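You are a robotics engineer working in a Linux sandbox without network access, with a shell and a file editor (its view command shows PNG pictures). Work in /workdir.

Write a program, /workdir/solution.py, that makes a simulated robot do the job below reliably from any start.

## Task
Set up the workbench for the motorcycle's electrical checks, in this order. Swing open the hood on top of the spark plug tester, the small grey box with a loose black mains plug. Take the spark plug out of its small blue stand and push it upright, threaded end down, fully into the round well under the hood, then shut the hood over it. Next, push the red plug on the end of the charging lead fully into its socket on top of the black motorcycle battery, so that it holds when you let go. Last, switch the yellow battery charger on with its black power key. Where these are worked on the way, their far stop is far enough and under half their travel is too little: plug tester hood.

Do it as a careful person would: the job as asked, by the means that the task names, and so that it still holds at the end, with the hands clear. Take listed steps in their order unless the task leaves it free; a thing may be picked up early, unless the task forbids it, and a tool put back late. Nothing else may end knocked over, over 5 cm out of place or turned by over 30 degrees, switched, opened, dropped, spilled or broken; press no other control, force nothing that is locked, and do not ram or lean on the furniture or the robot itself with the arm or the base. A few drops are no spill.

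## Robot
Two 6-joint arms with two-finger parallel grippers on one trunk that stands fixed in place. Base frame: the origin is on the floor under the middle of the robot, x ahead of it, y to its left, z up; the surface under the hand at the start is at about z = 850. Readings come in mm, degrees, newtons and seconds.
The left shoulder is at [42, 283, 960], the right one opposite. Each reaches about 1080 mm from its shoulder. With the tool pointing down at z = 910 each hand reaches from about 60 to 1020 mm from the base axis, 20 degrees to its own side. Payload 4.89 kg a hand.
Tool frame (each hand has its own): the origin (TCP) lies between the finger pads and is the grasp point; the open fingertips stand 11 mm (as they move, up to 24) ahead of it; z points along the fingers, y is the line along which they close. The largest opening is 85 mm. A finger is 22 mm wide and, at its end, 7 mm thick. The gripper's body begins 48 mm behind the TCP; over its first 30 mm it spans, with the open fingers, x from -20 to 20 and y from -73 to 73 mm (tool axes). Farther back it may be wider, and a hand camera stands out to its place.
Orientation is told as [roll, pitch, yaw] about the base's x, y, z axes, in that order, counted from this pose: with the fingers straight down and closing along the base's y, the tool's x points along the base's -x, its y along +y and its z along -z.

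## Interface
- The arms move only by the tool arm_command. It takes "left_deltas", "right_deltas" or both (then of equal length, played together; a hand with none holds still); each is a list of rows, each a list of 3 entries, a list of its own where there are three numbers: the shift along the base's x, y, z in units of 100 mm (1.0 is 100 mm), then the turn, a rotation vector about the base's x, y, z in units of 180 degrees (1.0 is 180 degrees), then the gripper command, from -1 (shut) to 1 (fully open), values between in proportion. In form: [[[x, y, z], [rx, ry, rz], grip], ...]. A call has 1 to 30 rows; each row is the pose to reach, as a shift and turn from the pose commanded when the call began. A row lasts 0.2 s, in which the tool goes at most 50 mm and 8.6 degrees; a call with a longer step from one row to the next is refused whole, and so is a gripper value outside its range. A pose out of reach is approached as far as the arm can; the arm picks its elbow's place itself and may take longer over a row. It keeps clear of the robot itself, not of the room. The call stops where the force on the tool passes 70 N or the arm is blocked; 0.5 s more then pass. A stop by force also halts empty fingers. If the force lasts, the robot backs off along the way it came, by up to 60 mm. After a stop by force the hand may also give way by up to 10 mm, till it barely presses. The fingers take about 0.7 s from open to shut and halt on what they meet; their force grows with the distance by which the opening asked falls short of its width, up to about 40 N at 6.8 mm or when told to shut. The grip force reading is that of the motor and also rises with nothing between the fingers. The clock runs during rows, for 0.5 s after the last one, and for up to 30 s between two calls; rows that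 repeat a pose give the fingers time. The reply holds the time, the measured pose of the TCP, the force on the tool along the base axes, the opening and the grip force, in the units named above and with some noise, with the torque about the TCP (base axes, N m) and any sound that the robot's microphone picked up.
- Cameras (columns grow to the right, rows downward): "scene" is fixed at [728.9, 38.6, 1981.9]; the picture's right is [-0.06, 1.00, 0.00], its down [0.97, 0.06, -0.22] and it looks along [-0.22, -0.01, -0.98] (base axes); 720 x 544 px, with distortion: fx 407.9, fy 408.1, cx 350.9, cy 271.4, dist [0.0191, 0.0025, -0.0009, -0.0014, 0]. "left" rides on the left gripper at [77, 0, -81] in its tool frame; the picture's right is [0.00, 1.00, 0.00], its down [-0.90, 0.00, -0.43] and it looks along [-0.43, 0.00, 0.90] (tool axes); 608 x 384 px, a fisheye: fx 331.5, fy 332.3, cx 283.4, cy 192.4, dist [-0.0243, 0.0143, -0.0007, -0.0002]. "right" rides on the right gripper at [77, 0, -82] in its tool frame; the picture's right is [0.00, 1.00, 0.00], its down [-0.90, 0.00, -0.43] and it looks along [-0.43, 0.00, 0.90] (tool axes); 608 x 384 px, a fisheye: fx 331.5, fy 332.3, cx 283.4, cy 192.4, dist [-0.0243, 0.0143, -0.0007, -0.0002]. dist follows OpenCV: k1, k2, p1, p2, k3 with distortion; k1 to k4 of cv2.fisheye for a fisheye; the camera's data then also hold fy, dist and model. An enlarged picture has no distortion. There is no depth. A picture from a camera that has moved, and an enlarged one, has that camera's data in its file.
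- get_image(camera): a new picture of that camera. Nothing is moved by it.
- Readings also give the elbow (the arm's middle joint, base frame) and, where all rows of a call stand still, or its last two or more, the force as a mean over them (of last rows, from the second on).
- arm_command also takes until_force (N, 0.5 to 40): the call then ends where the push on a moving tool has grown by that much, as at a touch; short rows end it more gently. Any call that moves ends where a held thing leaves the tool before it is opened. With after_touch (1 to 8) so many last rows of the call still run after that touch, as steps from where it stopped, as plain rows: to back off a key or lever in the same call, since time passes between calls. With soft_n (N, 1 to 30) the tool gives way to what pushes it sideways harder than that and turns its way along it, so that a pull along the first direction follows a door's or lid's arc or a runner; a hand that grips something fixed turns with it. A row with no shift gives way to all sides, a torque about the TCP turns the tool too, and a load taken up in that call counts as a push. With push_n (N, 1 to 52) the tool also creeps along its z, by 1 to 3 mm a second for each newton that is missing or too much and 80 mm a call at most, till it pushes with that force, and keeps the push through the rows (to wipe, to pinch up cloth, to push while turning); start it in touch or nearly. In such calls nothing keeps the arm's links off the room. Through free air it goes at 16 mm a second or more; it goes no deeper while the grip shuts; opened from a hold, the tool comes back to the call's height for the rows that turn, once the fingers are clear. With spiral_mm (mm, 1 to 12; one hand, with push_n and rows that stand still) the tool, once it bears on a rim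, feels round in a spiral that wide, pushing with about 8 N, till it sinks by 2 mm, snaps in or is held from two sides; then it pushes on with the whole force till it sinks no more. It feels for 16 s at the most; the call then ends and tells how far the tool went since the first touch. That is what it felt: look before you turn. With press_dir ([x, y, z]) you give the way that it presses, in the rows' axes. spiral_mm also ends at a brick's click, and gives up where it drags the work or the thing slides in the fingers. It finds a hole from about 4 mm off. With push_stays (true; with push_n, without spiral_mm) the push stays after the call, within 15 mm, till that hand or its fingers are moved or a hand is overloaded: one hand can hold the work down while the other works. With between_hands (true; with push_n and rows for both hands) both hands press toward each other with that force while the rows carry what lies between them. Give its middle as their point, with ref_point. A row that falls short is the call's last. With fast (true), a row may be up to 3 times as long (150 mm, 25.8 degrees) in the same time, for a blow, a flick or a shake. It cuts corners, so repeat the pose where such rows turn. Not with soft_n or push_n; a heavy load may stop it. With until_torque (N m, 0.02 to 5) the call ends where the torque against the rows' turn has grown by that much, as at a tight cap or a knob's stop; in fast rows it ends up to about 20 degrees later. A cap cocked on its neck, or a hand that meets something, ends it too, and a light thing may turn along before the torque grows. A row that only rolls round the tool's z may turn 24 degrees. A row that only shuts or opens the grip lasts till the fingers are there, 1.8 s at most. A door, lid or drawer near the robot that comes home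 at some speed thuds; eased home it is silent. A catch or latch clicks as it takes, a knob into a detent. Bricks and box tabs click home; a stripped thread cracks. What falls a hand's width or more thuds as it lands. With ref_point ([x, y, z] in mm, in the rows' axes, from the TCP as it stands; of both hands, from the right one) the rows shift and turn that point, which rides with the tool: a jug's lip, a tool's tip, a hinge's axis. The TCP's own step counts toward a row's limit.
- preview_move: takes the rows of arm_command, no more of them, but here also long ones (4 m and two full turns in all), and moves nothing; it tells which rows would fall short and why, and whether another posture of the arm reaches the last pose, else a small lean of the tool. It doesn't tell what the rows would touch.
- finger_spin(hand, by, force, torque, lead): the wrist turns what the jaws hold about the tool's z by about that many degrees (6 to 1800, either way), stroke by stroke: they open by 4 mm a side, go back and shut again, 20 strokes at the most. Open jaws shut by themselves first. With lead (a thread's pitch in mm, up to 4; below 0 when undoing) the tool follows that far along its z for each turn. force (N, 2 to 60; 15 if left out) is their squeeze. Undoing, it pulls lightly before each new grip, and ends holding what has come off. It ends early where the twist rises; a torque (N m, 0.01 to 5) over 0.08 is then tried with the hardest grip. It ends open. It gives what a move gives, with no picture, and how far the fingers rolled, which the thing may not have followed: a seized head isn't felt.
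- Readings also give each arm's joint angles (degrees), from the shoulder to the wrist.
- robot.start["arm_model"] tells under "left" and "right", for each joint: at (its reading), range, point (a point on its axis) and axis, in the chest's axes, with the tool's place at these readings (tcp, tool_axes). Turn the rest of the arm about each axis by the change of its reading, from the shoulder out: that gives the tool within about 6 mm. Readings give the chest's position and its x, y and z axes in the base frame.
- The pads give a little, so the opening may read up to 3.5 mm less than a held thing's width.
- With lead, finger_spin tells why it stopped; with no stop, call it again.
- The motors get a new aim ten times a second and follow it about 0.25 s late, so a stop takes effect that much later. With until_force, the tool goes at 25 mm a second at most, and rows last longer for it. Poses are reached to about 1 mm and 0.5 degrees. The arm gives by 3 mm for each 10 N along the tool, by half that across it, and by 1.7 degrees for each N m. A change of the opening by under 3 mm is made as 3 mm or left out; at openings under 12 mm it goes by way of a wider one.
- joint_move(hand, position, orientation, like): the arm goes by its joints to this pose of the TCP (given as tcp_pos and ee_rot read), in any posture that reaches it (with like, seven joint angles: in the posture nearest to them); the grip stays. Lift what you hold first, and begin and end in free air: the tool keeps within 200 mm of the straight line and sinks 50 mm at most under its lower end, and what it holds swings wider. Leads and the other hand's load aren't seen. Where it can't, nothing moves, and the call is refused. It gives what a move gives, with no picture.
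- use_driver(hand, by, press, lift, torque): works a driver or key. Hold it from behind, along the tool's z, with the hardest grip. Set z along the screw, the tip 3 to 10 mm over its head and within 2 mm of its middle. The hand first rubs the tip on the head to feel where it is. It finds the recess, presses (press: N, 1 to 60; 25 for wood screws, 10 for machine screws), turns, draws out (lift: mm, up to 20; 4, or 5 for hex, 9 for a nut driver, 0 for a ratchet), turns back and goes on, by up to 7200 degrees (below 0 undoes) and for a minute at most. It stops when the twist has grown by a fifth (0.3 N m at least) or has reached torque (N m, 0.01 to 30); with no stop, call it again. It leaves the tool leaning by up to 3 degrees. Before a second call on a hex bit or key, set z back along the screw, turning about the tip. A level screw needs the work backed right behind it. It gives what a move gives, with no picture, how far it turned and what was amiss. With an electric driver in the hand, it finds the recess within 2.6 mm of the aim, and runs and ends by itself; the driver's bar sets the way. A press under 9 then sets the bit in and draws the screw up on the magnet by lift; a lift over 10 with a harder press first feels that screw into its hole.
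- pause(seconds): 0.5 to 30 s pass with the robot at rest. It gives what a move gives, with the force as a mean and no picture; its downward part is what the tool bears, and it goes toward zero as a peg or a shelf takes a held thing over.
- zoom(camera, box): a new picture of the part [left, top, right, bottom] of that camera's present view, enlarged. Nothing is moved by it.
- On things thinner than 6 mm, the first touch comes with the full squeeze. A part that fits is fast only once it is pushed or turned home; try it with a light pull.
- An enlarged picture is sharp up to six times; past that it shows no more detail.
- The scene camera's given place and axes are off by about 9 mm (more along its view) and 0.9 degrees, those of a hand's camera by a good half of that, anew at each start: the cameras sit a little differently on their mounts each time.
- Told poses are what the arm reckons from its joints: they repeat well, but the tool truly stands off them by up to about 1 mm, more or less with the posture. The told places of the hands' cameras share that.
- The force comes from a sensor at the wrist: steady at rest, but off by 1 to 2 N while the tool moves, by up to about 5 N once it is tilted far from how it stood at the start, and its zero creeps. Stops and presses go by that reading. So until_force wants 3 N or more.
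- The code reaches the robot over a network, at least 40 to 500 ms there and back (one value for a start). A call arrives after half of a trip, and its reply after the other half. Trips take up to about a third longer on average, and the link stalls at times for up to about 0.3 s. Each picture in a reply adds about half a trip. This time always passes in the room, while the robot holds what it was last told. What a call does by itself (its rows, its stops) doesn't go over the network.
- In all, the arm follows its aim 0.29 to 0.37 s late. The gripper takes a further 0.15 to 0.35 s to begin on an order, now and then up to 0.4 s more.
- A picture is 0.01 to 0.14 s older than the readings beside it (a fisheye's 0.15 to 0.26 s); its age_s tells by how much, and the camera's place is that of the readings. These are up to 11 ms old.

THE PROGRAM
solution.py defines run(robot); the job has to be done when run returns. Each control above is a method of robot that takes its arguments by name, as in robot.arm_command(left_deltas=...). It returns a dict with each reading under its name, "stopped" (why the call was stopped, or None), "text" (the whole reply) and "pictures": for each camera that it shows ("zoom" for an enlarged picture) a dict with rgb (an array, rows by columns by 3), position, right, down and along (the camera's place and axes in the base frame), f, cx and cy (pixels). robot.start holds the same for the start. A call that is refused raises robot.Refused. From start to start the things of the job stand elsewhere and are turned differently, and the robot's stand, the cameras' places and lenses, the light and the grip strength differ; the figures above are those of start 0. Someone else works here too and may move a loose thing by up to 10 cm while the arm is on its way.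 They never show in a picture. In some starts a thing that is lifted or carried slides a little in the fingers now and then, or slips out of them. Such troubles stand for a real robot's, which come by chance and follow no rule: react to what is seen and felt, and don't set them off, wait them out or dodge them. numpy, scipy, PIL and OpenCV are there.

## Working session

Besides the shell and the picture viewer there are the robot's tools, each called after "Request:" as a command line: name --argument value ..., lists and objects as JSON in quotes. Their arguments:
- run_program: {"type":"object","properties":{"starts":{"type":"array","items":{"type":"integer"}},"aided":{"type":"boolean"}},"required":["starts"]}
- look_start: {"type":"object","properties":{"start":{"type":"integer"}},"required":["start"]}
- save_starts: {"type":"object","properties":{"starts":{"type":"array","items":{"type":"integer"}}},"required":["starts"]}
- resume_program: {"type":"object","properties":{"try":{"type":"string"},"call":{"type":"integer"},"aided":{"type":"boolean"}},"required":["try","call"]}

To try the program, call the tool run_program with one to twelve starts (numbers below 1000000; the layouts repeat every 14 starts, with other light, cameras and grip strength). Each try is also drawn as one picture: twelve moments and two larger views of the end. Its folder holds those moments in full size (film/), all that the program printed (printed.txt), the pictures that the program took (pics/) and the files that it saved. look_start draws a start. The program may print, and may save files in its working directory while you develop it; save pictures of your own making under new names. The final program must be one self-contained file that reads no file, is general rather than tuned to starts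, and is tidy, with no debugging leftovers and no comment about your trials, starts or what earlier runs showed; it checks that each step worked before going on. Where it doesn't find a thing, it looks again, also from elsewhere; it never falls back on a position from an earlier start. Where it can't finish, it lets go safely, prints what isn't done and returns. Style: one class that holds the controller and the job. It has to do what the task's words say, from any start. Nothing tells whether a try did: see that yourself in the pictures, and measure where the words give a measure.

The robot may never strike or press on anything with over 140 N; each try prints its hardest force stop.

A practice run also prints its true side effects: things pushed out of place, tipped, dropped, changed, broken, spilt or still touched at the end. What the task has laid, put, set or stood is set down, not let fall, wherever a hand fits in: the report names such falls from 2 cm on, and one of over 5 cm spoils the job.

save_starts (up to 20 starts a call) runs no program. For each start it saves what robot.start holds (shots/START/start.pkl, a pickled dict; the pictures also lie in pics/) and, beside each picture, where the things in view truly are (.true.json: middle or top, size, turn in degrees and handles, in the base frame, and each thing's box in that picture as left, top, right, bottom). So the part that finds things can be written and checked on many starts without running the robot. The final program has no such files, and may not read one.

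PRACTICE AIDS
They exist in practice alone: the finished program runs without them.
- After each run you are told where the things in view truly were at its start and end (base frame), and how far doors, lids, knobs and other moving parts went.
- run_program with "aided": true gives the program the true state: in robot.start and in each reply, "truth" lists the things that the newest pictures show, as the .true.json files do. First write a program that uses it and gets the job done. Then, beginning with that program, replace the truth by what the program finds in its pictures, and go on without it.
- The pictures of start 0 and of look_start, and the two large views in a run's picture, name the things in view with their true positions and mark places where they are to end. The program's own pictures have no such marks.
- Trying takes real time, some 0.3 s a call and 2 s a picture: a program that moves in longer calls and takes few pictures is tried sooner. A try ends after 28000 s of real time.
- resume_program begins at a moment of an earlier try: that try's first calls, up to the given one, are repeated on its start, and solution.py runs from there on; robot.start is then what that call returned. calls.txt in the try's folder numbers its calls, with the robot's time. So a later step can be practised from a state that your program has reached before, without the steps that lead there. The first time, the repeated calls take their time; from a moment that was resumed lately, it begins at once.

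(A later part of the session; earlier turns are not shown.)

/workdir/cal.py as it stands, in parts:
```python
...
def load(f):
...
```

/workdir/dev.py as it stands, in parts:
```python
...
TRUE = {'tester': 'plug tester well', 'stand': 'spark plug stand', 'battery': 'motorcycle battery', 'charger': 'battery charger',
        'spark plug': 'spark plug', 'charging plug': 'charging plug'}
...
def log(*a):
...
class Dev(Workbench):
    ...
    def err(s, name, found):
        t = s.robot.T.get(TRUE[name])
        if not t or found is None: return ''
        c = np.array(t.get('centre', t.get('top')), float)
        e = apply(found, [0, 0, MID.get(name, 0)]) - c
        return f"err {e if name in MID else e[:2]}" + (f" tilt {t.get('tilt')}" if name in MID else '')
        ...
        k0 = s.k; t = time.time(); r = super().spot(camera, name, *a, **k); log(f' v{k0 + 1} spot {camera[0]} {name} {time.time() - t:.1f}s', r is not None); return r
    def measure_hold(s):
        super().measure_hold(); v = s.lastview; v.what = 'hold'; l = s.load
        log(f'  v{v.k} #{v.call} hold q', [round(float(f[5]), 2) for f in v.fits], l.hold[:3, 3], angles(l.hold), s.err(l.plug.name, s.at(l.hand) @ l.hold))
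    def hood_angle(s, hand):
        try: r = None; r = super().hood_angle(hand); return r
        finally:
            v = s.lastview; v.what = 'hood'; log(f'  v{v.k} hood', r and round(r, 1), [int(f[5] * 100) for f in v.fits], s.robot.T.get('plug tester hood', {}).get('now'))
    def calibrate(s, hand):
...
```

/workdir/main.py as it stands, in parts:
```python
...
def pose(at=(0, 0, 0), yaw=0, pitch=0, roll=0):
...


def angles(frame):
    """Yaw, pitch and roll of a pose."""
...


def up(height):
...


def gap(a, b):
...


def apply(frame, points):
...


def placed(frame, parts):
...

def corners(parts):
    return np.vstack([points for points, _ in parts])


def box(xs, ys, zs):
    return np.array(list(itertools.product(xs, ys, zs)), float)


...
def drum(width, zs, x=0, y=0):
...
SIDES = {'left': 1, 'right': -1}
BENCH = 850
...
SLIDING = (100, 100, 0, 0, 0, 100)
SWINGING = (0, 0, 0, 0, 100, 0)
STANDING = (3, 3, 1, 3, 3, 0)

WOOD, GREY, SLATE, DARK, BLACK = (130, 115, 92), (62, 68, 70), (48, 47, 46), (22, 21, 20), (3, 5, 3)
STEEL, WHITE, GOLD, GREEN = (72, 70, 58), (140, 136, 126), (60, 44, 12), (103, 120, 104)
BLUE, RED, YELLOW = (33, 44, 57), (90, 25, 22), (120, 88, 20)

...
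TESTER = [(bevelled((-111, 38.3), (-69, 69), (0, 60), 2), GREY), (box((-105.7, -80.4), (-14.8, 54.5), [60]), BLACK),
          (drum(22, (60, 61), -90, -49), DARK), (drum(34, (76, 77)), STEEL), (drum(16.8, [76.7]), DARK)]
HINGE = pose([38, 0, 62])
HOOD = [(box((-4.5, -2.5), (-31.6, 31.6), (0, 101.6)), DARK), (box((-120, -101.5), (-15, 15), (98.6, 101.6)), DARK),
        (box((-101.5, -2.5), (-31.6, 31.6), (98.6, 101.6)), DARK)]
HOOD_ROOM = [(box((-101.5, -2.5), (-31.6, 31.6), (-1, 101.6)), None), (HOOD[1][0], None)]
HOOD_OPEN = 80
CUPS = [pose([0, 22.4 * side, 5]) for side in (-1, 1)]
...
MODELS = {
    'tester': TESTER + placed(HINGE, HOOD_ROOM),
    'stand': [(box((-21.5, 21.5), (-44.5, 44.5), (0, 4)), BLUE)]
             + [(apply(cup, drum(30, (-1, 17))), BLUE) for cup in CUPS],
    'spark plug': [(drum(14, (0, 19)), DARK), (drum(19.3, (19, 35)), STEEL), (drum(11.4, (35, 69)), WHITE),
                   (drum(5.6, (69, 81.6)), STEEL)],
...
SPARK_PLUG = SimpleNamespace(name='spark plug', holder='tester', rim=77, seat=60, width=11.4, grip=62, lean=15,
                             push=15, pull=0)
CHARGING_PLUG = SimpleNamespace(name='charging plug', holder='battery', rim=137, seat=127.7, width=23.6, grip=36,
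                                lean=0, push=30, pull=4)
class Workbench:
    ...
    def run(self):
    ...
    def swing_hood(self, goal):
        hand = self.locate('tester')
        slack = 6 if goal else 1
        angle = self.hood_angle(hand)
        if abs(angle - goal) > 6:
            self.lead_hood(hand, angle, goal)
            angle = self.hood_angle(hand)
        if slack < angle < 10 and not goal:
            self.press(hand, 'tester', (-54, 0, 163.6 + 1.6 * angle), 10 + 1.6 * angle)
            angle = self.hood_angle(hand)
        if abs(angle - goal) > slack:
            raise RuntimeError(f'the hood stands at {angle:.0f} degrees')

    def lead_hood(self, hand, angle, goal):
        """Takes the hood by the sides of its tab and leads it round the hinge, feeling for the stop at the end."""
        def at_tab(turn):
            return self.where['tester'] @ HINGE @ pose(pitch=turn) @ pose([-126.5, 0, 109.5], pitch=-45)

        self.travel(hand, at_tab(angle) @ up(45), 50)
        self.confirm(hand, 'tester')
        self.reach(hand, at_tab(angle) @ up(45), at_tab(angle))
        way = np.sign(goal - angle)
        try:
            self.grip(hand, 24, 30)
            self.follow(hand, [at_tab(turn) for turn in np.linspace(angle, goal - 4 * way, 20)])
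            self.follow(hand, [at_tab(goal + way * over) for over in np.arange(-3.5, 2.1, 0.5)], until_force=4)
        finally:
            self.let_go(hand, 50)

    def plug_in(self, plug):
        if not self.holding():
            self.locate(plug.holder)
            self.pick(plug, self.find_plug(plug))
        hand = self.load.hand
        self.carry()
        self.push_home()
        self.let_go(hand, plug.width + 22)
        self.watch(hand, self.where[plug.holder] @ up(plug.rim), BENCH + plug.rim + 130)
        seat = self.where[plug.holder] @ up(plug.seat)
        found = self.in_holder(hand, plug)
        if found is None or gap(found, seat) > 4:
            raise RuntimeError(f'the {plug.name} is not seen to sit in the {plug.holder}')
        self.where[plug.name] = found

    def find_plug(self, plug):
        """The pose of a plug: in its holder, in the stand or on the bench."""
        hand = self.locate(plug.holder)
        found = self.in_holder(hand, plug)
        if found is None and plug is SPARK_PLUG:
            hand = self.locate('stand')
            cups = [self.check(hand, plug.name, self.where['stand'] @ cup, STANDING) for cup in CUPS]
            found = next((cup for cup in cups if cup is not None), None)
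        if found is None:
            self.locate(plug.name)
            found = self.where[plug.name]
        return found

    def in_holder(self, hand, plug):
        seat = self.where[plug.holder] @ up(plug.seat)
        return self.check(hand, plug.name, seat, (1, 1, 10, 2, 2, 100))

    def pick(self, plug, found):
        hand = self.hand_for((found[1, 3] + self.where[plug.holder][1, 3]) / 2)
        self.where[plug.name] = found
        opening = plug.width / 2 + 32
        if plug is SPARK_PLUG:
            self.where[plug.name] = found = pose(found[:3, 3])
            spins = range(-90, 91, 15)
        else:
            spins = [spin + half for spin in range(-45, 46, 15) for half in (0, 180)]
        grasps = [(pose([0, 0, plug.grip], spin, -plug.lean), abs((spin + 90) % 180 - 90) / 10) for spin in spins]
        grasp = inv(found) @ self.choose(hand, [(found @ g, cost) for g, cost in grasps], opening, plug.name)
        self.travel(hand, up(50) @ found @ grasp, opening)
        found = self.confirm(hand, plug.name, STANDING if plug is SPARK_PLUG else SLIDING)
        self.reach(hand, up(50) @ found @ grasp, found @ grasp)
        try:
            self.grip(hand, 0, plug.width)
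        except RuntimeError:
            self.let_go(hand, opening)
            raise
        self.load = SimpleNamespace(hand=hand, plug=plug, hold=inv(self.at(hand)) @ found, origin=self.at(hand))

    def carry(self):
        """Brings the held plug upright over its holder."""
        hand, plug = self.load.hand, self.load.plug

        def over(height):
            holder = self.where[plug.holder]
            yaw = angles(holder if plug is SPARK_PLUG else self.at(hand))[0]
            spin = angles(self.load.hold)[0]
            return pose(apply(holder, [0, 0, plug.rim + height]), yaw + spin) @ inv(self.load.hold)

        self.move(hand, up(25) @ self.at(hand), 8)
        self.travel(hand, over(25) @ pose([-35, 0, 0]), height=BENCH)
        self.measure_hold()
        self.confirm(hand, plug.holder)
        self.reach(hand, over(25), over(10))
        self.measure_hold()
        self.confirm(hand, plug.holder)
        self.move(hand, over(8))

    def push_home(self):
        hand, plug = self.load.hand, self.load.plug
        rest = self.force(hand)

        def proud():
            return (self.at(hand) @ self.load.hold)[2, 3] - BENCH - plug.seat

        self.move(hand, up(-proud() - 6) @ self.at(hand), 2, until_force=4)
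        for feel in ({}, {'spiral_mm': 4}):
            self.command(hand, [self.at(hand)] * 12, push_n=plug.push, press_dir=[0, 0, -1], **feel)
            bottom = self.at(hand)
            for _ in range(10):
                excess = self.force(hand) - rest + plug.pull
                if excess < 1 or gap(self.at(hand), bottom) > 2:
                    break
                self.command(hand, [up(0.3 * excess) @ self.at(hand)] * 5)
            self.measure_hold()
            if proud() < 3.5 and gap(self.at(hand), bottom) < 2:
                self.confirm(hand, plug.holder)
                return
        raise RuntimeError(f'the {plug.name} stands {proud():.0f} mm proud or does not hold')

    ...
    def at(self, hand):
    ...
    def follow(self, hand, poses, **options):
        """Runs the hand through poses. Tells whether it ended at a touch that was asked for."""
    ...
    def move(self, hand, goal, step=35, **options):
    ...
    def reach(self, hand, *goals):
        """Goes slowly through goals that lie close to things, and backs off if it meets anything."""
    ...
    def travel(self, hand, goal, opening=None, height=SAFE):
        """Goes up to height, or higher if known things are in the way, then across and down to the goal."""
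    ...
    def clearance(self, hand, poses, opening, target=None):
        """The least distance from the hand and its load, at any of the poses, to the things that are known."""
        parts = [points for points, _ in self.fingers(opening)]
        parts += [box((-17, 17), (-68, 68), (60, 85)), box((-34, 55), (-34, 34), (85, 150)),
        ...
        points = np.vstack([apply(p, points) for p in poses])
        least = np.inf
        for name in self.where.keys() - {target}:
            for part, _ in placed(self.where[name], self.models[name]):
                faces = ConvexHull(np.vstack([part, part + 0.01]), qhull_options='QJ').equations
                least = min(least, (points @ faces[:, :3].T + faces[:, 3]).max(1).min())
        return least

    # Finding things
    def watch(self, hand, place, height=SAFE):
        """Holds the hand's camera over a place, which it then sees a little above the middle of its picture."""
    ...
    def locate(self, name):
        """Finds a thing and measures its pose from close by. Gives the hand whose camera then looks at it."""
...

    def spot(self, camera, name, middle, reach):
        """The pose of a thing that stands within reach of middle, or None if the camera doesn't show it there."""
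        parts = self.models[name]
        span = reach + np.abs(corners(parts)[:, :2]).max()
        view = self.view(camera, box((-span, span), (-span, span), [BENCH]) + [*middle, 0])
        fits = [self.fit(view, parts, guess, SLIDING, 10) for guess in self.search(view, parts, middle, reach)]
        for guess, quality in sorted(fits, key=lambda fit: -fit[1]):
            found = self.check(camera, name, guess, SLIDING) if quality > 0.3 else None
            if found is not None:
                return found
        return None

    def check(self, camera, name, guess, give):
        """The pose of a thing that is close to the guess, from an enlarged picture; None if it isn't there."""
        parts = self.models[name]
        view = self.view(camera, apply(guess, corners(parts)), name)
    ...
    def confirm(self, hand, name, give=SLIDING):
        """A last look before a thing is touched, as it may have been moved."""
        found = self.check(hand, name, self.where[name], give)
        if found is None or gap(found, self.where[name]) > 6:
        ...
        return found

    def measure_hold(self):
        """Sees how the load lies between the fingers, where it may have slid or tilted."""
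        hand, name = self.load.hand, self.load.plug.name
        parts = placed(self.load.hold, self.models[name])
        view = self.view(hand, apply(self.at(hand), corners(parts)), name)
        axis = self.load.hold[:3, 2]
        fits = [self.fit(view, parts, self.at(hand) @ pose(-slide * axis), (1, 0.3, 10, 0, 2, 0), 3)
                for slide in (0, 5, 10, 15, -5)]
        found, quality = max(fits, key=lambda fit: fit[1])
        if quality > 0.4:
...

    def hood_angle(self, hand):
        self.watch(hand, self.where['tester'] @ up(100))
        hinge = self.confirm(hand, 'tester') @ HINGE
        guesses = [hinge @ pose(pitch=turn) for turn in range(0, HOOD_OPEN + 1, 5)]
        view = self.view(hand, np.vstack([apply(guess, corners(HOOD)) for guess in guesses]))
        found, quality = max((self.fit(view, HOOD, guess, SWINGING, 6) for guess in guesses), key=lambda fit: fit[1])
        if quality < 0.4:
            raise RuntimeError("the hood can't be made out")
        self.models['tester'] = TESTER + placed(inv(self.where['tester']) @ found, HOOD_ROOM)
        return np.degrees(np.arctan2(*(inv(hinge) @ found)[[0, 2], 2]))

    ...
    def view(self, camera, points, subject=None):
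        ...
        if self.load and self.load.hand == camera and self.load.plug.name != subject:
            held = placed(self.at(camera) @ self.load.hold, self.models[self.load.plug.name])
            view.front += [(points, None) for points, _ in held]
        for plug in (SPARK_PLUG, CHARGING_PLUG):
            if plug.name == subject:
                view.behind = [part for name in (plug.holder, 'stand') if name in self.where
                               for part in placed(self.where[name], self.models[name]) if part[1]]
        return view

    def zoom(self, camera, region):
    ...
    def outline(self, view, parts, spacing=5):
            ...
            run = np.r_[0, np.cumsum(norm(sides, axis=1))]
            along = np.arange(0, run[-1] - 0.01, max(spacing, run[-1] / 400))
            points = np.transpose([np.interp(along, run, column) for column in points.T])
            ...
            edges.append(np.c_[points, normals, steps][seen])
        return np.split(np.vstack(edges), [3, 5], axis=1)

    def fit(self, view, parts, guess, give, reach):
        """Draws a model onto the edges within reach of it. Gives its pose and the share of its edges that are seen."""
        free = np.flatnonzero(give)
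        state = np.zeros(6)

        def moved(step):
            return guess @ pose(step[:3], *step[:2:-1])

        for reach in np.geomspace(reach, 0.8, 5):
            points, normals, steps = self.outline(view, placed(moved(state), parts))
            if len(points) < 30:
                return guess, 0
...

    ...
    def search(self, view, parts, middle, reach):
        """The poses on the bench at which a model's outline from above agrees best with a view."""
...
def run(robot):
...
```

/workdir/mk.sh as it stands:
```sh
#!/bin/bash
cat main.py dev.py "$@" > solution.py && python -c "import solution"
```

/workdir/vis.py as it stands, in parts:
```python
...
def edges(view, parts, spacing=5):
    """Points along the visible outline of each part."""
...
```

```bash
cd /workdir; head -90 runs/013_start0/log.txt | cut -c1-190
```

```text
== #0 find the things on the bench
  v2 #10 check s tester q0.48 NO [399.3 -41.9 850. ] [-0.5  0.   0. ] err [-0.7  8.1]
  v3 #12 check s tester q0.34 NO [992.4 124.9 850. ] [-90.3   0.    0. ] err [592.4 174.9]
  v4 #14 check s tester q0.34 NO [992.8 197.7 850. ] [89.7  0.   0. ] err [592.8 247.7]
  v5 #16 check s tester q0.34 NO [1034.7  163.5  850. ] [-0.2  0.   0. ] err [634.7 213.5]
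  v6 #18 check s tester q0.15 NO [944.6 162.  850. ] [173.4   0.    0. ] err [544.6 212. ]
 v1 spot s tester 10.1s False
 v7 spot s stand 2.1s False
  v9 #24 check s battery q0.55  [683.8 164.  850. ] [93.9  0.   0. ] err [1.8 9. ]
 v8 spot s battery 4.1s True
  v11 #28 check s charger q0.46 NO [964.4 157.2 850. ] [-0.3  0.   0. ] 
  v12 #30 check s charger q0.19 NO [1008.9  157.2  850. ] [180.   0.   0.] 
  v13 #32 check s charger q0.30 NO [944.9 136.3 850. ] [89.8  0.   0. ] 
  v14 #34 check s charger q0.12 NO [983.8 137.3 850. ] [-89.2   0.    0. ] 
 v10 spot s charger 8.7s False
 v15 spot s charging plug 2.3s False
  matches 15 1392
calib left [  5.6  -1.9 -11.4] [-0.3  0.1  0.1] [0.96, 0.96]
  matches 15 743
calib right [1.1 0.2 0.9] [-0.2  0.3  0. ] [0.99, 0.99]
== #75 open the tester's hood
  v29 #82 check s tester q0.49 NO [399.3 -41.9 850. ] [-0.5  0.   0. ] err [-0.7  8.1]
  v30 #84 check s tester q0.34 NO [992.8 197.7 850. ] [89.7  0.   0. ] err [592.8 247.7]
  v31 #86 check s tester q0.32 NO [992.5 125.  850. ] [-90.3   0.    0. ] err [592.5 175. ]
  v32 #88 check s tester q0.34 NO [1034.7  163.5  850. ] [-0.2  0.   0. ] err [634.7 213.5]
  v33 #90 check s tester q0.14 NO [944.5 161.9 850. ] [173.5   0.    0. ] err [544.5 211.9]
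 v28 spot s tester 10.7s False
  v35 #97 check l tester q0.76  [398.5 -51.3 850. ] [-0.6  0.   0. ] err [-1.5 -1.3]
 v34 spot l tester 3.9s True
  v37 #107 check r tester q0.94  [399.9 -50.1 850. ] [-0.  0.  0.] err [-0.1 -0.1]
 v36 spot r tester 3.9s True
  v38 #112 check r tester q0.98  [399.5 -50.1 850. ] [-0.  0.  0.] err [-0.5 -0.1]
  v39 hood 0.1 [78, 78, 18, 78, 18, 68, 59, 1, 4, 3, 19, 5, 4, 3, 3, 3, 3] -0.0
  v40 #119 check r tester q0.92  [400.4 -50.1 850. ] [-0.1  0.   0. ] err [ 0.4 -0.1]
   #124 r [ 522.8  -49.9 1056. ] [ 0.1 34.6  0. ] F [-0.5 -0.9 -2.2] w 30.1  stopped in row 9 (right hand): touch; the commanded pose now lies on t
  v41 #131 check r tester q0.96  [399.8 -50.1 850. ] [-0.1  0.   0. ] err [-0.2 -0.1]
  v42 hood 79.8 [4, 6, 6, 6, 6, 12, 15, 15, 14, 5, 8, 3, 14, 19, 45, 45, 45] 80.0
== #133 push the spark plug into the well
  v44 #140 check r tester q0.96  [399.8 -50.3 850. ] [-0.1  0.   0. ] err [-0.2 -0.3]
 v43 spot r tester 3.8s True
  v46 #147 check r tester q0.96  [399.7 -50.4 850. ] [-0.1  0.   0. ] err [-0.3 -0.4]
 v45 spot r tester 3.4s True
  v47 #149 check r spark plug q0.20 NO [399.9 -50.4 916. ] [1.6 0.6 0.2] err [ -19.7 -242.5   61. ] tilt 0
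 v48 spot s stand 1.8s False
  v50 #161 check l stand q0.95  [418.8 169.3 850. ] [-0.1  0.   0. ] err [-1.2 -0.7]
 v49 spot l stand 3.8s True
  v52 #168 check l stand q0.95  [419.  169.4 850. ] [-0.1  0.   0. ] err [-1.  -0.6]
 v51 spot l stand 3.4s True
  v53 #170 check l spark plug q0.08 NO [419.2 146.5 855. ] [-0.1 -0.   0.1] err [ -0.9 -45.6   0. ] tilt 0
  v54 #172 check l spark plug q0.78  [419.1 191.8 855. ] [-0.1 -0.2  0.1] err [-1.1 -0.2 -0. ] tilt 0
  choose left [419.1 191.8 917. ] [  0. -15.   0.] clear 20.1
  v55 #178 check l spark plug q0.65  [419.4 192.2 855. ] [ 0.  -0.7  0.1] err [-1.1  0.2 -0. ] tilt 0
  v56 #187 hold q [0.39, 0.35, 0.21, 0.2, 0.33] [-16.2  -1.6 -60.5] [ 0.4 14.8 -0.2] err [-1.  -1.   0.5] tilt 0
  v57 #189 check l tester q0.81  [399.1 -50.1 850. ] [-0.1  0.   0. ] err [-0.9 -0.1]
  v58 #193 hold q [0.34, 0.32, 0.32, 0.34, 0.34] [-16.2  -1.6 -60.5] [ 0.4 14.8 -0.2] err [-1.5 -1.   0.7] tilt 1
  v59 #195 check l tester q0.69  [399.3 -50.6 850. ] [-0.4  0.   0. ] err [-0.7 -0.6]
   #197 l [399.3 -49.6 973.3] [  0.2 -14.7  -0.2] F [-0.3  0.6 -0.4] w 12.0  stopped in row 15 (left hand): touch; the commanded pose now lies on t
   #198 l [399.3 -49.6 973.1] [ -0.1 -15.1  -0.1] F [-1.3  0.4 14.5] w 12.0 PUSH 
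  v60 #203 hold q [0.37, 0.29, 0.16, 0.29, 0.3] [-16.2  -1.6 -60.5] [ 0.4 14.8 -0.2] err [-0.8 -0.8  0.7] tilt 1
  v61 #205 check l tester q0.72  [399.5 -50.3 850. ] [-0.5  0.   0. ] err [-0.5 -0.3]
  v62 #212 check l spark plug q0.65  [399.5 -50.  908.8] [-0.6 -0.3 -0.6] err [-0.7 -0.6 -1.2] tilt 0
== #212 shut the tester's hood
  v64 #222 check r tester q0.89  [399.6 -50.4 850. ] [-0.1  0.   0. ] err [-0.4 -0.4]
 v63 spot r tester 3.7s True
  v65 #227 check r tester q0.89  [399.6 -50.3 850. ] [-0.1  0.   0. ] err [-0.4 -0.3]
  v66 hood 79.1 [4, 5, 6, 6, 6, 10, 15, 17, 16, 4, 6, 3, 14, 21, 43, 43, 43] 80.0
  v67 #234 check r tester q0.96  [399.9 -49.8 850. ] [-0.  0.  0.] err [-0.1  0.2]
   #239 r [ 310.1  -49.9 1020.3] [  0.1 -46.   -0.1] F [ 2.3 -0.7  0.4] w 30.1  stopped in row 12 (right hand): touch; the commanded pose now lies on 
  v68 #246 check r tester q0.76  [399.7 -50.2 850. ] [-0.  0.  0.] err [-0.3 -0.2]
  v69 hood 0.0 [79, 79, 18, 80, 18, 64, 49, 1, 4, 4, 17, 4, 4, 5, 4, 4, 4] -0.0
== #248 push the charging plug into the battery
  v71 #258 check l battery q0.95  [681.2 154.1 850. ] [-85.5   0.    0. ] err [-0.8 -0.9]
 v70 spot l battery 3.5s True
  v73 #265 check l battery q0.96  [681.2 153.9 850. ] [-85.6   0.    0. ] err [-0.8 -1.1]
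 v72 spot l battery 3.8s True
  v74 #267 check l charging plug q0.10 NO [681.5 153.9 989.7] [-109.5   -0.    -0.1] err [-68.5 118.9 139.7] tilt 0
 v75 spot s charging plug 2.5s False
 v76 spot l charging plug 2.4s False
 v77 spot r charging plug 2.5s False
 v78 spot r charging plug 2.1s False
 v79 spot l charging plug 2.3s False
!! Could not push the charging plug into the battery: the charging plug is nowhere to be seen
  v81 #305 check l battery q0.96  [681.3 154.2 850. ] [-85.6   0.    0. ] err [-0.7 -0.8]
 v80 spot l battery 4.2s True
  v83 #312 check l battery q0.96  [680.8 154.2 850. ] [-85.6   0.    0. ] err [-1.2 -0.8]
 v82 spot l battery 4.1s True
  v84 #314 check l charging plug q0.07 NO [681.1 154.2 989.9] [-104.3   -0.    -0.1] err [-68.9 119.2 139.9] tilt 0
 v85 spot s charging plug 2.3s False
 v86 spot l charging plug 1.8s False
 v87 spot r charging plug 1.8s False
```

```bash
cd /workdir && python show.py 013_start0 2 7 11 15 79 42 54 55 56 58 60 62
```

```text
(no output)
```

View /workdir/tmp/a.png

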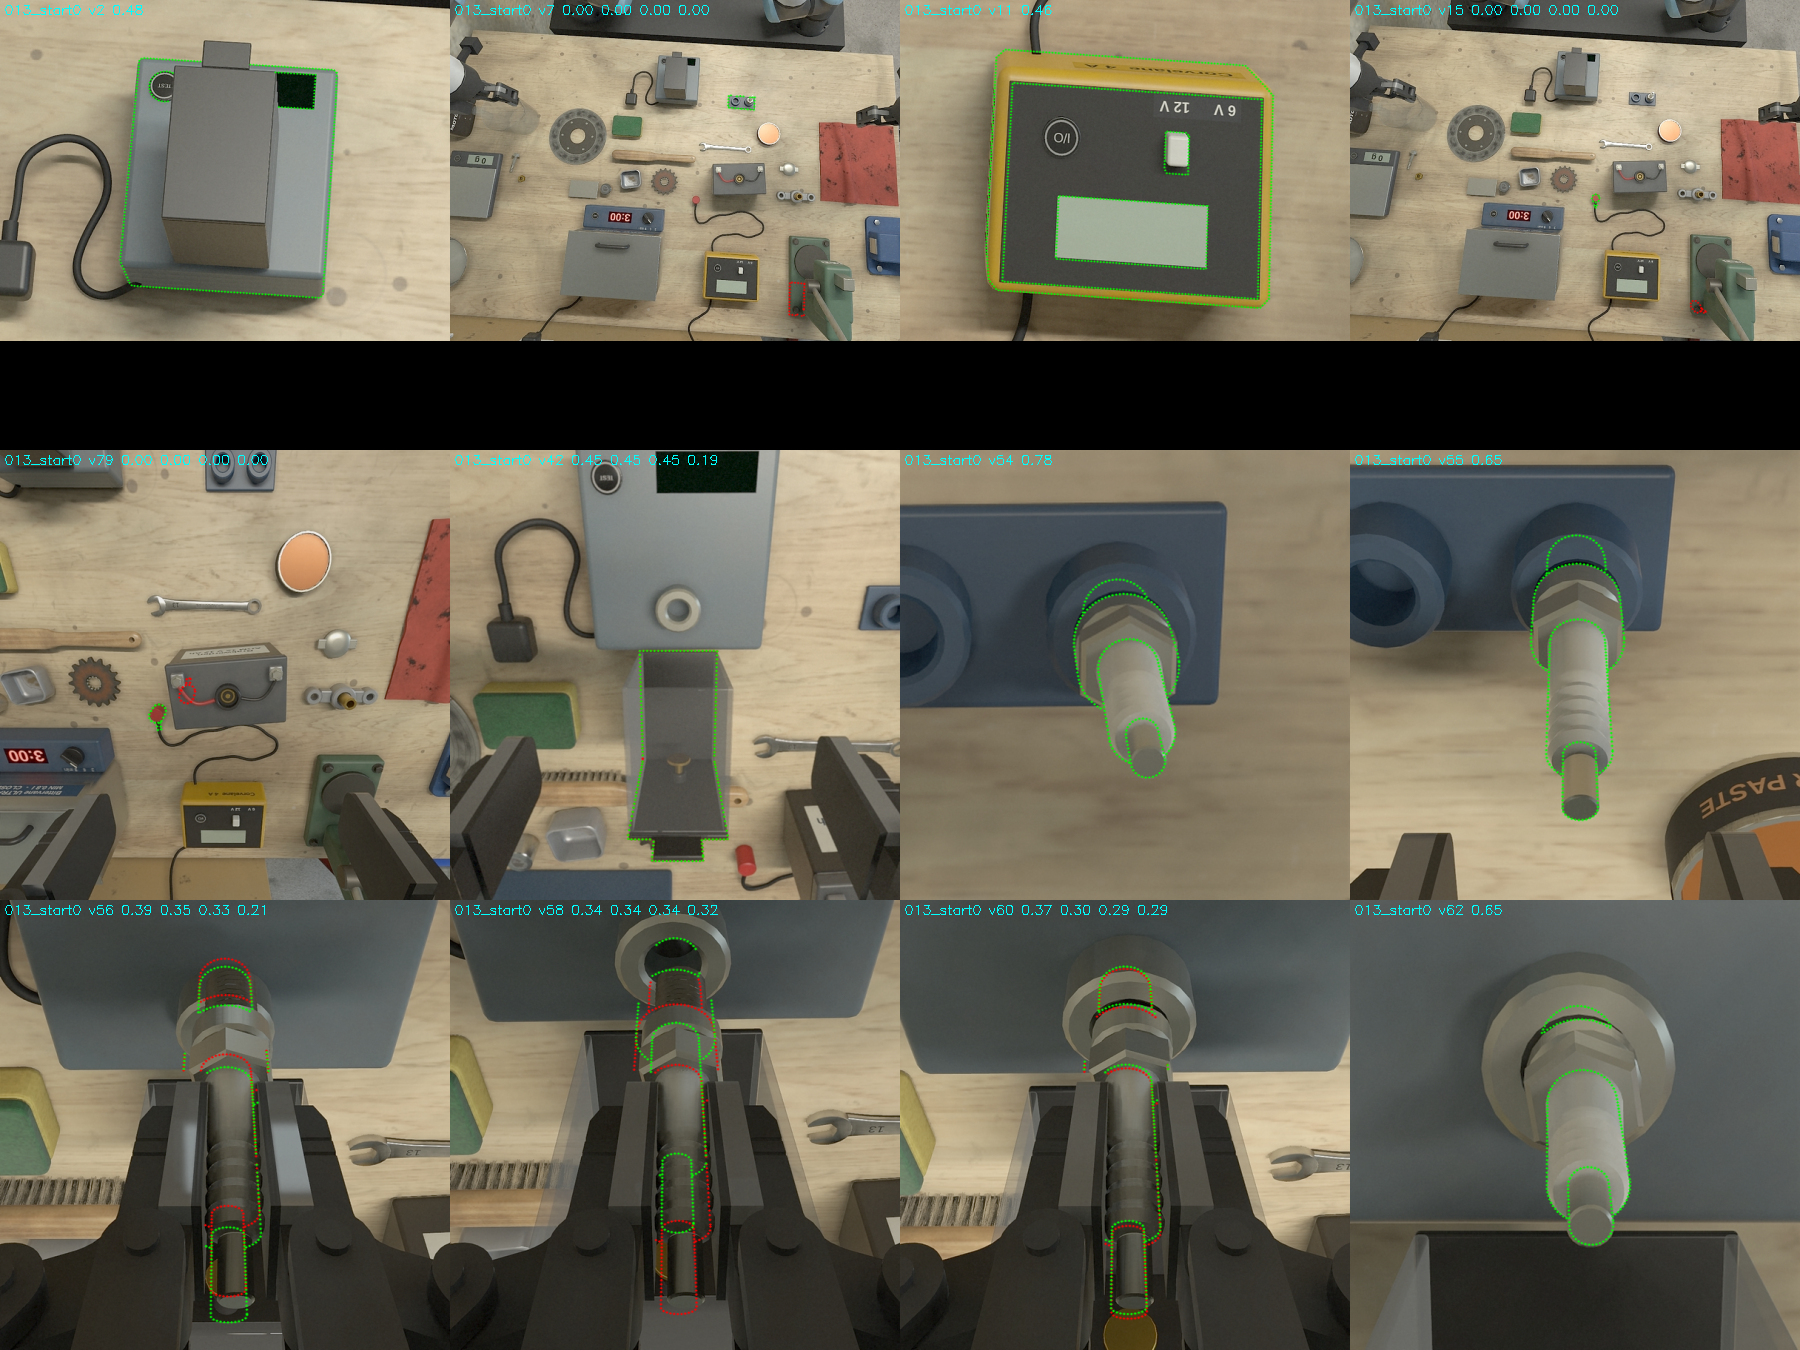

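```bash
cd /workdir && cat > ed.py <<'E'
import re,sys
class Ed:
    def __init__(s,f='main.py'): s.f=f; s.t=open(f).read()
    def sub(s,a,b):
        assert s.t.count(a)==1,(s.t.count(a),a); s.t=s.t.replace(a,b)
    def method(s,name,text):
        m=re.search(r'(    @staticmethod\n)?    def %s\(.*?\n(?=\n    def |\n    @|\n    # |\n\ndef )'%name,s.t,re.S); assert m,name
        s.t=s.t[:m.start()]+text.lstrip('\n')+s.t[m.end()+(0 if text else 1):]
    def save(s): open(s.f,'w').write(s.t)
E
python - <<'E'
from ed import *
e=Ed()
e.sub('''SWINGING = (0, 0, 0, 0, 100, 0)
STANDING = (3, 3, 1, 3, 3, 0)
''','''FLOATING = (100, 100, 20, 1, 1, 100)
SWINGING = (0, 0, 0, 0, 100, 0)
SINKING = (1, 1, 10, 2, 2, 20)
RESTING = (20, 20, 0.3, 1, 1, 20)
''')
e.sub("BLUE, RED, YELLOW = (33, 44, 57), (90, 25, 22), (120, 88, 20)","BLUE, RED, YELLOW, SMOKE = (33, 44, 57), (90, 25, 22), (120, 88, 20), (62, 65, 66)")
e.sub('''(drum(22, (60, 61), -90, -49), DARK), (drum(34, (76, 77)), STEEL), (drum(16.8, [76.7]), DARK)]''','''(drum(22, (60, 61), -90, -49), DARK), (drum(34, (55, 76)), GREY), (drum(34, (76, 77)), STEEL),
          (drum(16.8, [76.7]), DARK)]''')
e.sub('''HOOD = [(box((-4.5, -2.5), (-31.6, 31.6), (0, 101.6)), DARK), (box((-120, -101.5), (-15, 15), (98.6, 101.6)), DARK),
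        (box((-101.5, -2.5), (-31.6, 31.6), (98.6, 101.6)), DARK)]
HOOD_ROOM = [(box((-101.5, -2.5), (-31.6, 31.6), (-1, 101.6)), None), (HOOD[1][0], None)]
''','''HOOD = [(box((-101.5, -2.5), (-31.6, 31.6), (0, 101.6)), SMOKE), (box((-4.5, -2.5), (-31.6, 31.6), (0, 101.6)), DARK),
        (box((-120, -101.5), (-15, 15), (98.6, 101.6)), DARK), (box((-101.5, -2.5), (-31.6, 31.6), (98.6, 101.6)), DARK)]
''')
e.sub("'tester': TESTER + placed(HINGE, HOOD_ROOM),","'tester': TESTER + blank(placed(HINGE, HOOD)),\n    'hood': HOOD,")
e.sub("drum(30, (-1, 17))","drum(30, (-3, 17))")
e.sub('''def corners(parts):''','''def blank(parts):
    return [(points, None) for points, _ in parts]


def corners(parts):''')
e.sub('''def box(xs, ys, zs):''','''def distance(points, parts):
    """How far each point lies outside the parts, near enough; negative inside."""
    least = np.full(len(points), np.inf)
    for part, _ in parts:
        faces = ConvexHull(np.vstack([part, part + 0.01])).equations
        least = np.minimum(least, (points @ faces[:, :3].T + faces[:, 3]).max(1))
    return least


def box(xs, ys, zs):''')
e.sub('''        least = np.inf
        for name in self.where.keys() - {target}:
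            for part, _ in placed(self.where[name], self.models[name]):
                faces = ConvexHull(np.vstack([part, part + 0.01]), qhull_options='QJ').equations
                least = min(least, (points @ faces[:, :3].T + faces[:, 3]).max(1).min())
        return least
''','''        return distance(points, self.known(self.where.keys() - {target})).min()

    def known(self, names):
        return [part for name in names for part in placed(self.where[name], self.models[name])]
''')
e.sub('''            self.follow(hand, [at_tab(turn) for turn in np.linspace(angle, goal - 4 * way, 20)])
            self.follow(hand, [at_tab(goal + way * over) for over in np.arange(-3.5, 2.1, 0.5)], until_force=4)
''','''            if not self.follow(hand, [at_tab(a) for a in np.linspace(angle, goal - 4 * way, 20)], until_force=15):
                self.follow(hand, [at_tab(goal + way * a) for a in np.arange(-3.5, 2.1, 0.5)], until_force=4)
''')
e.sub('''            self.locate(plug.holder)
            self.pick(plug, self.find_plug(plug))
        hand = self.load.hand
''','''            self.pick(plug, self.find_plug(plug))
        else:
            self.locate(plug.holder)
        hand = self.load.hand
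''')
e.sub('''            cups = [self.check(hand, plug.name, self.where['stand'] @ cup, STANDING) for cup in CUPS]
            found = next((cup for cup in cups if cup is not None), None)
''','''            found = self.check(hand, plug.name, [self.where['stand'] @ cup for cup in CUPS], RESTING)
''')
e.sub('''        return self.check(hand, plug.name, seat, (1, 1, 10, 2, 2, 100))
''','''        return self.check(hand, plug.name, [seat @ pose(yaw=yaw) for yaw in range(0, 360, 30)], SINKING)
''')
e.sub("found = self.confirm(hand, plug.name, STANDING if plug is SPARK_PLUG else SLIDING)","found = self.confirm(hand, plug.name, RESTING)")
e.sub('''        self.travel(hand, over(25) @ pose([-35, 0, 0]), height=BENCH)
        self.measure_hold()
        self.confirm(hand, plug.holder)
        self.reach(hand, over(25), over(10))
        self.measure_hold()
        self.confirm(hand, plug.holder)
        self.move(hand, over(8))
''','''        self.travel(hand, over(25) @ pose([-35, 40 * SIDES[hand], 0]), height=BENCH)
        self.measure_hold()
        self.confirm(hand, plug.holder)
        self.reach(hand, over(20))
        self.confirm(hand, plug.holder)
        self.reach(hand, over(15))
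''')
e.sub('''            self.measure_hold()
            if proud() < 3.5 and gap(self.at(hand), bottom) < 2:
''','''            if (snapped or proud() < 3.5) and gap(self.at(hand), bottom) < 2:
''')
e.sub('''            bottom = self.at(hand)
''','''            bottom, snapped = self.at(hand), 'heard: snap' in self.reading['text']
''')
e.method('spot','''
    def spot(self, camera, name, middle, reach):
        """The pose of a thing that stands within reach of middle, or None if the camera doesn't show it there."""
        parts = self.models[name]
        span = reach + np.abs(corners(parts)[:, :2]).max()
        view = self.view(camera, box((-span, span), (-span, span), [BENCH]) + [*middle, 0])
        fits = [self.fit(view, parts, guess, SLIDING, 10) for guess in self.search(view, parts, middle, reach)]
        for guess, quality in sorted(fits, key=lambda fit: -fit[1]):
            if quality < 0.3:
                break
            found = self.check(camera, name, [guess], SLIDING if camera in SIDES else FLOATING)
            if found is not None:
                return found
        return None
''')
e.method('check','''
    def check(self, camera, name, guesses, give, parts=None):
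        """The pose at which an enlarged picture shows a thing, close to one of the guesses; None if at none."""
        parts = parts or self.models[name]
        view = self.view(camera, np.vstack([apply(guess, corners(parts)) for guess in guesses]), name)
        found, quality = max((self.fit(view, parts, guess, give, 5) for guess in guesses), key=lambda fit: fit[1])
        return found if quality > 0.45 else None
''')
e.sub("found = self.check(hand, name, self.where[name], give)","found = self.check(hand, name, [self.where[name]], give)")
e.method('measure_hold','''
    def measure_hold(self):
        """Sees how far the load sticks out of the fingers, as it may have slid. Its upper end is in their shade."""
        hand, name = self.load.hand, self.load.plug.name
        guesses = [self.at(hand) @ self.load.hold @ up(-slide) for slide in range(-5, 21, 5)]
        found = self.check(hand, name, guesses, SINKING, MODELS[name][:2] + blank(MODELS[name][2:]))
        if found is not None:
            self.load.hold = inv(self.at(hand)) @ found
''')
e.method('hood_angle','''
    def hood_angle(self, hand):
        self.watch(hand, self.where['tester'] @ up(100))
        hinge = self.confirm(hand, 'tester') @ HINGE
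        found = self.check(hand, 'hood', [hinge @ pose(pitch=a) for a in range(0, HOOD_OPEN + 1, 5)], SWINGING)
        if found is None:
            raise RuntimeError("the hood can't be made out")
        self.models['tester'] = TESTER + blank(placed(inv(self.where['tester']) @ found, HOOD))
        return np.degrees(np.arctan2(*(inv(hinge) @ found)[[0, 2], 2]))
''')
e.sub('''            held = placed(self.at(camera) @ self.load.hold, self.models[self.load.plug.name])
            view.front += [(points, None) for points, _ in held]
        for plug in (SPARK_PLUG, CHARGING_PLUG):
            if plug.name == subject:
                view.behind = [part for name in (plug.holder, 'stand') if name in self.where
                               for part in placed(self.where[name], self.models[name]) if part[1]]
        return view
''','''            view.front += blank(placed(self.at(camera) @ self.load.hold, MODELS[self.load.plug.name]))
        if camera in SIDES and subject in ('hood', 'spark plug', 'charging plug'):
            near = [name for name in ('stand', 'tester', 'battery')
                    if name in self.where and norm((self.where[name][:3, 3] - points.mean(0))[:2]) < 120]
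            view.behind = [(part, colour) for part, colour in self.known(near) if colour]
        return view
''')
e.sub("along = np.arange(0, run[-1] - 0.01, max(spacing, run[-1] / 400))","along = np.arange(0, run[-1] - 0.01, np.clip(run[-1] / 30, 2, spacing))")
e.sub('''        return np.split(np.vstack(edges), [3, 5], axis=1)
''','''        edges = np.vstack(edges)
        return np.split(edges[distance(edges[:, :3], view.behind) > -1], [3, 5], axis=1)
''')
e.sub('''        def moved(step):
            return guess @ pose(step[:3], *step[:2:-1])
''','''        pivot = pose(guess[:3, 3], np.degrees(np.arctan2(-guess[0, 1], guess[1, 1])))

        def moved(step):
            return pivot @ pose(step[:3], *step[:2:-1]) @ inv(pivot) @ guess
''')
e.sub("        state = np.zeros(6)\n\n","        state = np.zeros(6)\n")
e.sub("if len(points) < 30:","if len(points) < 15:")
e.save()
e=Ed('dev.py')
e.sub("t = s.robot.T.get(TRUE[name])","t = s.robot.T.get(TRUE.get(name))")
e.sub('''    def measure_hold(s):
        super().measure_hold(); v = s.lastview; v.what = 'hold'; l = s.load
        log(f'  v{v.k} #{v.call} hold q', [round(float(f[5]), 2) for f in v.fits], l.hold[:3, 3], angles(l.hold), s.err(l.plug.name, s.at(l.hand) @ l.hold))
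''','''    def measure_hold(s):
        h = s.load.hold; super().measure_hold(); v = s.lastview; v.what = 'hold ' + v.what; l = s.load
        log(f'     hold', [int(f[5] * 100) for f in v.fits], (inv(h) @ l.hold)[:3, 3], 'before', s.err(l.plug.name, s.at(l.hand) @ h))
''')
e.sub("log(f'  v{v.k} hood', r and round(r, 1), [int(f[5] * 100) for f in v.fits], s.robot","log(f'     hood', r and round(r, 1), s.robot")
e.save()
E
./mk.sh
```

```text
(no output)
```

Request:
run_program --starts '[0,5]' --aided true

```text
start 0: the program ran to its end; ended at 448 s after 297 calls; force stops 0; side effects: none; picture: runs/014_start0/film.png
truly, at the start (base frame, mm): plug tester hood middle [385.0, -50.0, 973.0], turned to -0.0 degrees (shut 0.0, open 80.0); spark plug middle [420.0, 192.0, 896.0], turned -90.0 degrees; plug tester well top [400.0, -50.0, 910.0], turned -90.0 degrees; motorcycle battery middle [682.0, 155.0, 921.0], turned -85.0 degrees; charger power key middle [935.0, 108.0, 924.0], slid to -0.0 (shut 0.0, open 2.0); plug test key middle [310.0, -99.0, 911.0], slid to -0.0 (shut 0.0, open 2.0); spark plug tester middle [364.0, -50.0, 889.0], turned -90.0 degrees; spark plug tester cord middle [391.0, -159.0, 868.0]; spark plug tester plug middle [440.0, -200.0, 871.0], turned -90.0 degrees; sponge middle [530.0, -205.0, 866.0]; spark plug stand middle [420.0, 170.0, 861.0], turned -90.0 degrees; copper paste tin middle [525.0, 260.0, 863.0], turned -90.0 degrees; wire brush middle [625.0, -110.0, 870.0], turned -90.0 degrees
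truly, at the end (base frame, mm): plug tester hood middle [386.0, -50.0, 973.0], turned to -0.0 degrees (shut 0.0, open 80.0); spark plug middle [398.0, -51.0, 951.0], turned -91.0 degrees; plug tester well top [400.0, -50.0, 910.0], turned -90.0 degrees; motorcycle battery middle [682.0, 155.0, 921.0], turned -85.0 degrees; charger power key middle [935.0, 108.0, 924.0], slid to -0.0 (shut 0.0, open 2.0); measuring jug middle [530.0, -570.0, 922.0], turned -90.0 degrees; lid middle [540.0, -750.0, 1065.0], turned 180.0 degrees; charging plug middle [682.0, 155.0, 993.0], turned -90.0 degrees; bronze bush middle [720.0, 350.0, 890.0], slid to 0.0 (shut 0.0, open 26.0); brake disc middle [570.0, -370.0, 852.0], turned -90.0 degrees; press ram middle [910.0, 390.0, 1045.0], slid to 0.0 (shut 0.0, open 36.0); radiator cap middle [635.0, 330.0, 856.0], turned -90.0 degrees; red workshop rag middle [600.0, 554.0, 855.0], its own corners [[470.0, 679.0, 853.0], [472.0, 432.0, 855.0], [729.0, 432.0, 853.0], [730.0, 680.0, 854.0]], 97% lying open; copper paste tin middle [525.0, 260.0, 863.0], turned -90.0 degrees; suspension rocker middle [720.0, 350.0, 864.0], turned -90.0 degrees; press lever middle [986.0, 340.0, 1190.0], turned to 0.0 degrees (shut 0.0, open 114.0)
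truly, parts that move: plug tester hood turns from 0 (shut) to 80 (open) degrees: -0 at the start, -0 to 80 on the way, -0 at the end; charger power key slides from 0 (shut) to 2 (open) mm: -0 at the start, -0 to 1.3 on the way, -0 at the end; plug test key slides from 0 (shut) to 2 (open) mm: -0 at the start, -0 to -0 on the way, -0 at the end; bronze bush slides from 0 (shut) to 26 (open) mm: 0 at the start, 0 to 0 on the way, 0 at the end; press ram slides from 0 (shut) to 36 (open) mm: 0 at the start, 0 to 0 on the way, 0 at the end; press lever turns from 0 (shut) to 114 (open) degrees: 0 at the start, 0 to 0 on the way, 0 at the end; bath timer dial turns from 0 (shut) to 90 (open) degrees: 0 at the start, 0 to 0 on the way, 0 at the end; bath start key slides from 0 (shut) to 2 (open) mm: -0 at the start, -0 to -0 on the way, -0 at the end
The workbench is set up.

start 5: the program ran to its end; ended at 480 s after 298 calls; force stops 0; side effects: none; picture: runs/014_start5/film.png
truly, at the start (base frame, mm): plug tester hood middle [385.0, -50.0, 973.0], turned to -0.0 degrees (shut 0.0, open 80.0); spark plug middle [420.0, 193.0, 896.0], turned -90.0 degrees; plug tester well top [400.0, -50.0, 910.0], turned -90.0 degrees; motorcycle battery middle [657.0, 165.0, 921.0], turned 88.0 degrees; charger power key middle [935.0, 108.0, 924.0], slid to -0.0 (shut 0.0, open 2.0); plug test key middle [310.0, -99.0, 911.0], slid to -0.0 (shut 0.0, open 2.0); copper paste tin middle [525.0, 260.0, 863.0], turned -90.0 degrees; spark plug tester middle [364.0, -50.0, 889.0], turned -90.0 degrees; spark plug stand middle [420.0, 170.0, 861.0], turned -90.0 degrees; radiator cap middle [635.0, 330.0, 856.0], turned -90.0 degrees; spark plug tester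 cord middle [391.0, -159.0, 868.0]; spark plug tester plug middle [440.0, -200.0, 871.0], turned -90.0 degrees; spanner middle [580.0, 120.0, 854.0], turned -90.0 degrees; bronze bush middle [720.0, 350.0, 890.0], slid to 0.0 (shut 0.0, open 26.0); suspension rocker middle [720.0, 350.0, 864.0], turned -90.0 degrees; sponge middle [530.0, -205.0, 866.0]
truly, at the end (base frame, mm): plug tester hood middle [385.0, -50.0, 973.0], turned to -0.0 degrees (shut 0.0, open 80.0); spark plug middle [398.0, -50.0, 951.0], turned -90.0 degrees; plug tester well top [400.0, -50.0, 910.0], turned -90.0 degrees; motorcycle battery middle [657.0, 165.0, 921.0], turned 88.0 degrees; charger power key middle [935.0, 108.0, 924.0], slid to -0.0 (shut 0.0, open 2.0); measuring jug middle [530.0, -570.0, 922.0], turned -90.0 degrees; charging plug middle [658.0, 165.0, 993.0], turned -90.0 degrees; lid middle [540.0, -750.0, 1065.0], turned -180.0 degrees; bronze bush middle [720.0, 350.0, 890.0], slid to 0.0 (shut 0.0, open 26.0); press ram middle [910.0, 390.0, 1045.0], slid to 0.0 (shut 0.0, open 36.0); brake disc middle [570.0, -370.0, 852.0], turned -90.0 degrees; radiator cap middle [635.0, 330.0, 856.0], turned -90.0 degrees; red workshop rag middle [600.0, 554.0, 855.0], its own corners [[470.0, 679.0, 853.0], [472.0, 432.0, 855.0], [729.0, 433.0, 853.0], [730.0, 680.0, 854.0]], 97% lying open; copper paste tin middle [525.0, 260.0, 863.0], turned -90.0 degrees; suspension rocker middle [720.0, 350.0, 864.0], turned -90.0 degrees; press lever middle [986.0, 340.0, 1190.0], turned to 0.0 degrees (shut 0.0, open 114.0)
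truly, parts that move: plug tester hood turns from 0 (shut) to 80 (open) degrees: -0 at the start, -0 to 80 on the way, -0 at the end; charger power key slides from 0 (shut) to 2 (open) mm: -0 at the start, -0 to 1.4 on the way, -0 at the end; plug test key slides from 0 (shut) to 2 (open) mm: -0 at the start, -0 to -0 on the way, -0 at the end; bronze bush slides from 0 (shut) to 26 (open) mm: 0 at the start, 0 to 0 on the way, 0 at the end; press ram slides from 0 (shut) to 36 (open) mm: 0 at the start, 0 to 0 on the way, 0 at the end; press lever turns from 0 (shut) to 114 (open) degrees: 0 at the start, 0 to 0 on the way, 0 at the end; bath timer dial turns from 0 (shut) to 90 (open) degrees: 0 at the start, 0 to 0 on the way, 0 at the end; bath start key slides from 0 (shut) to 2 (open) mm: -0 at the start, -0 to -0 on the way, -0 at the end
The workbench is set up.
```

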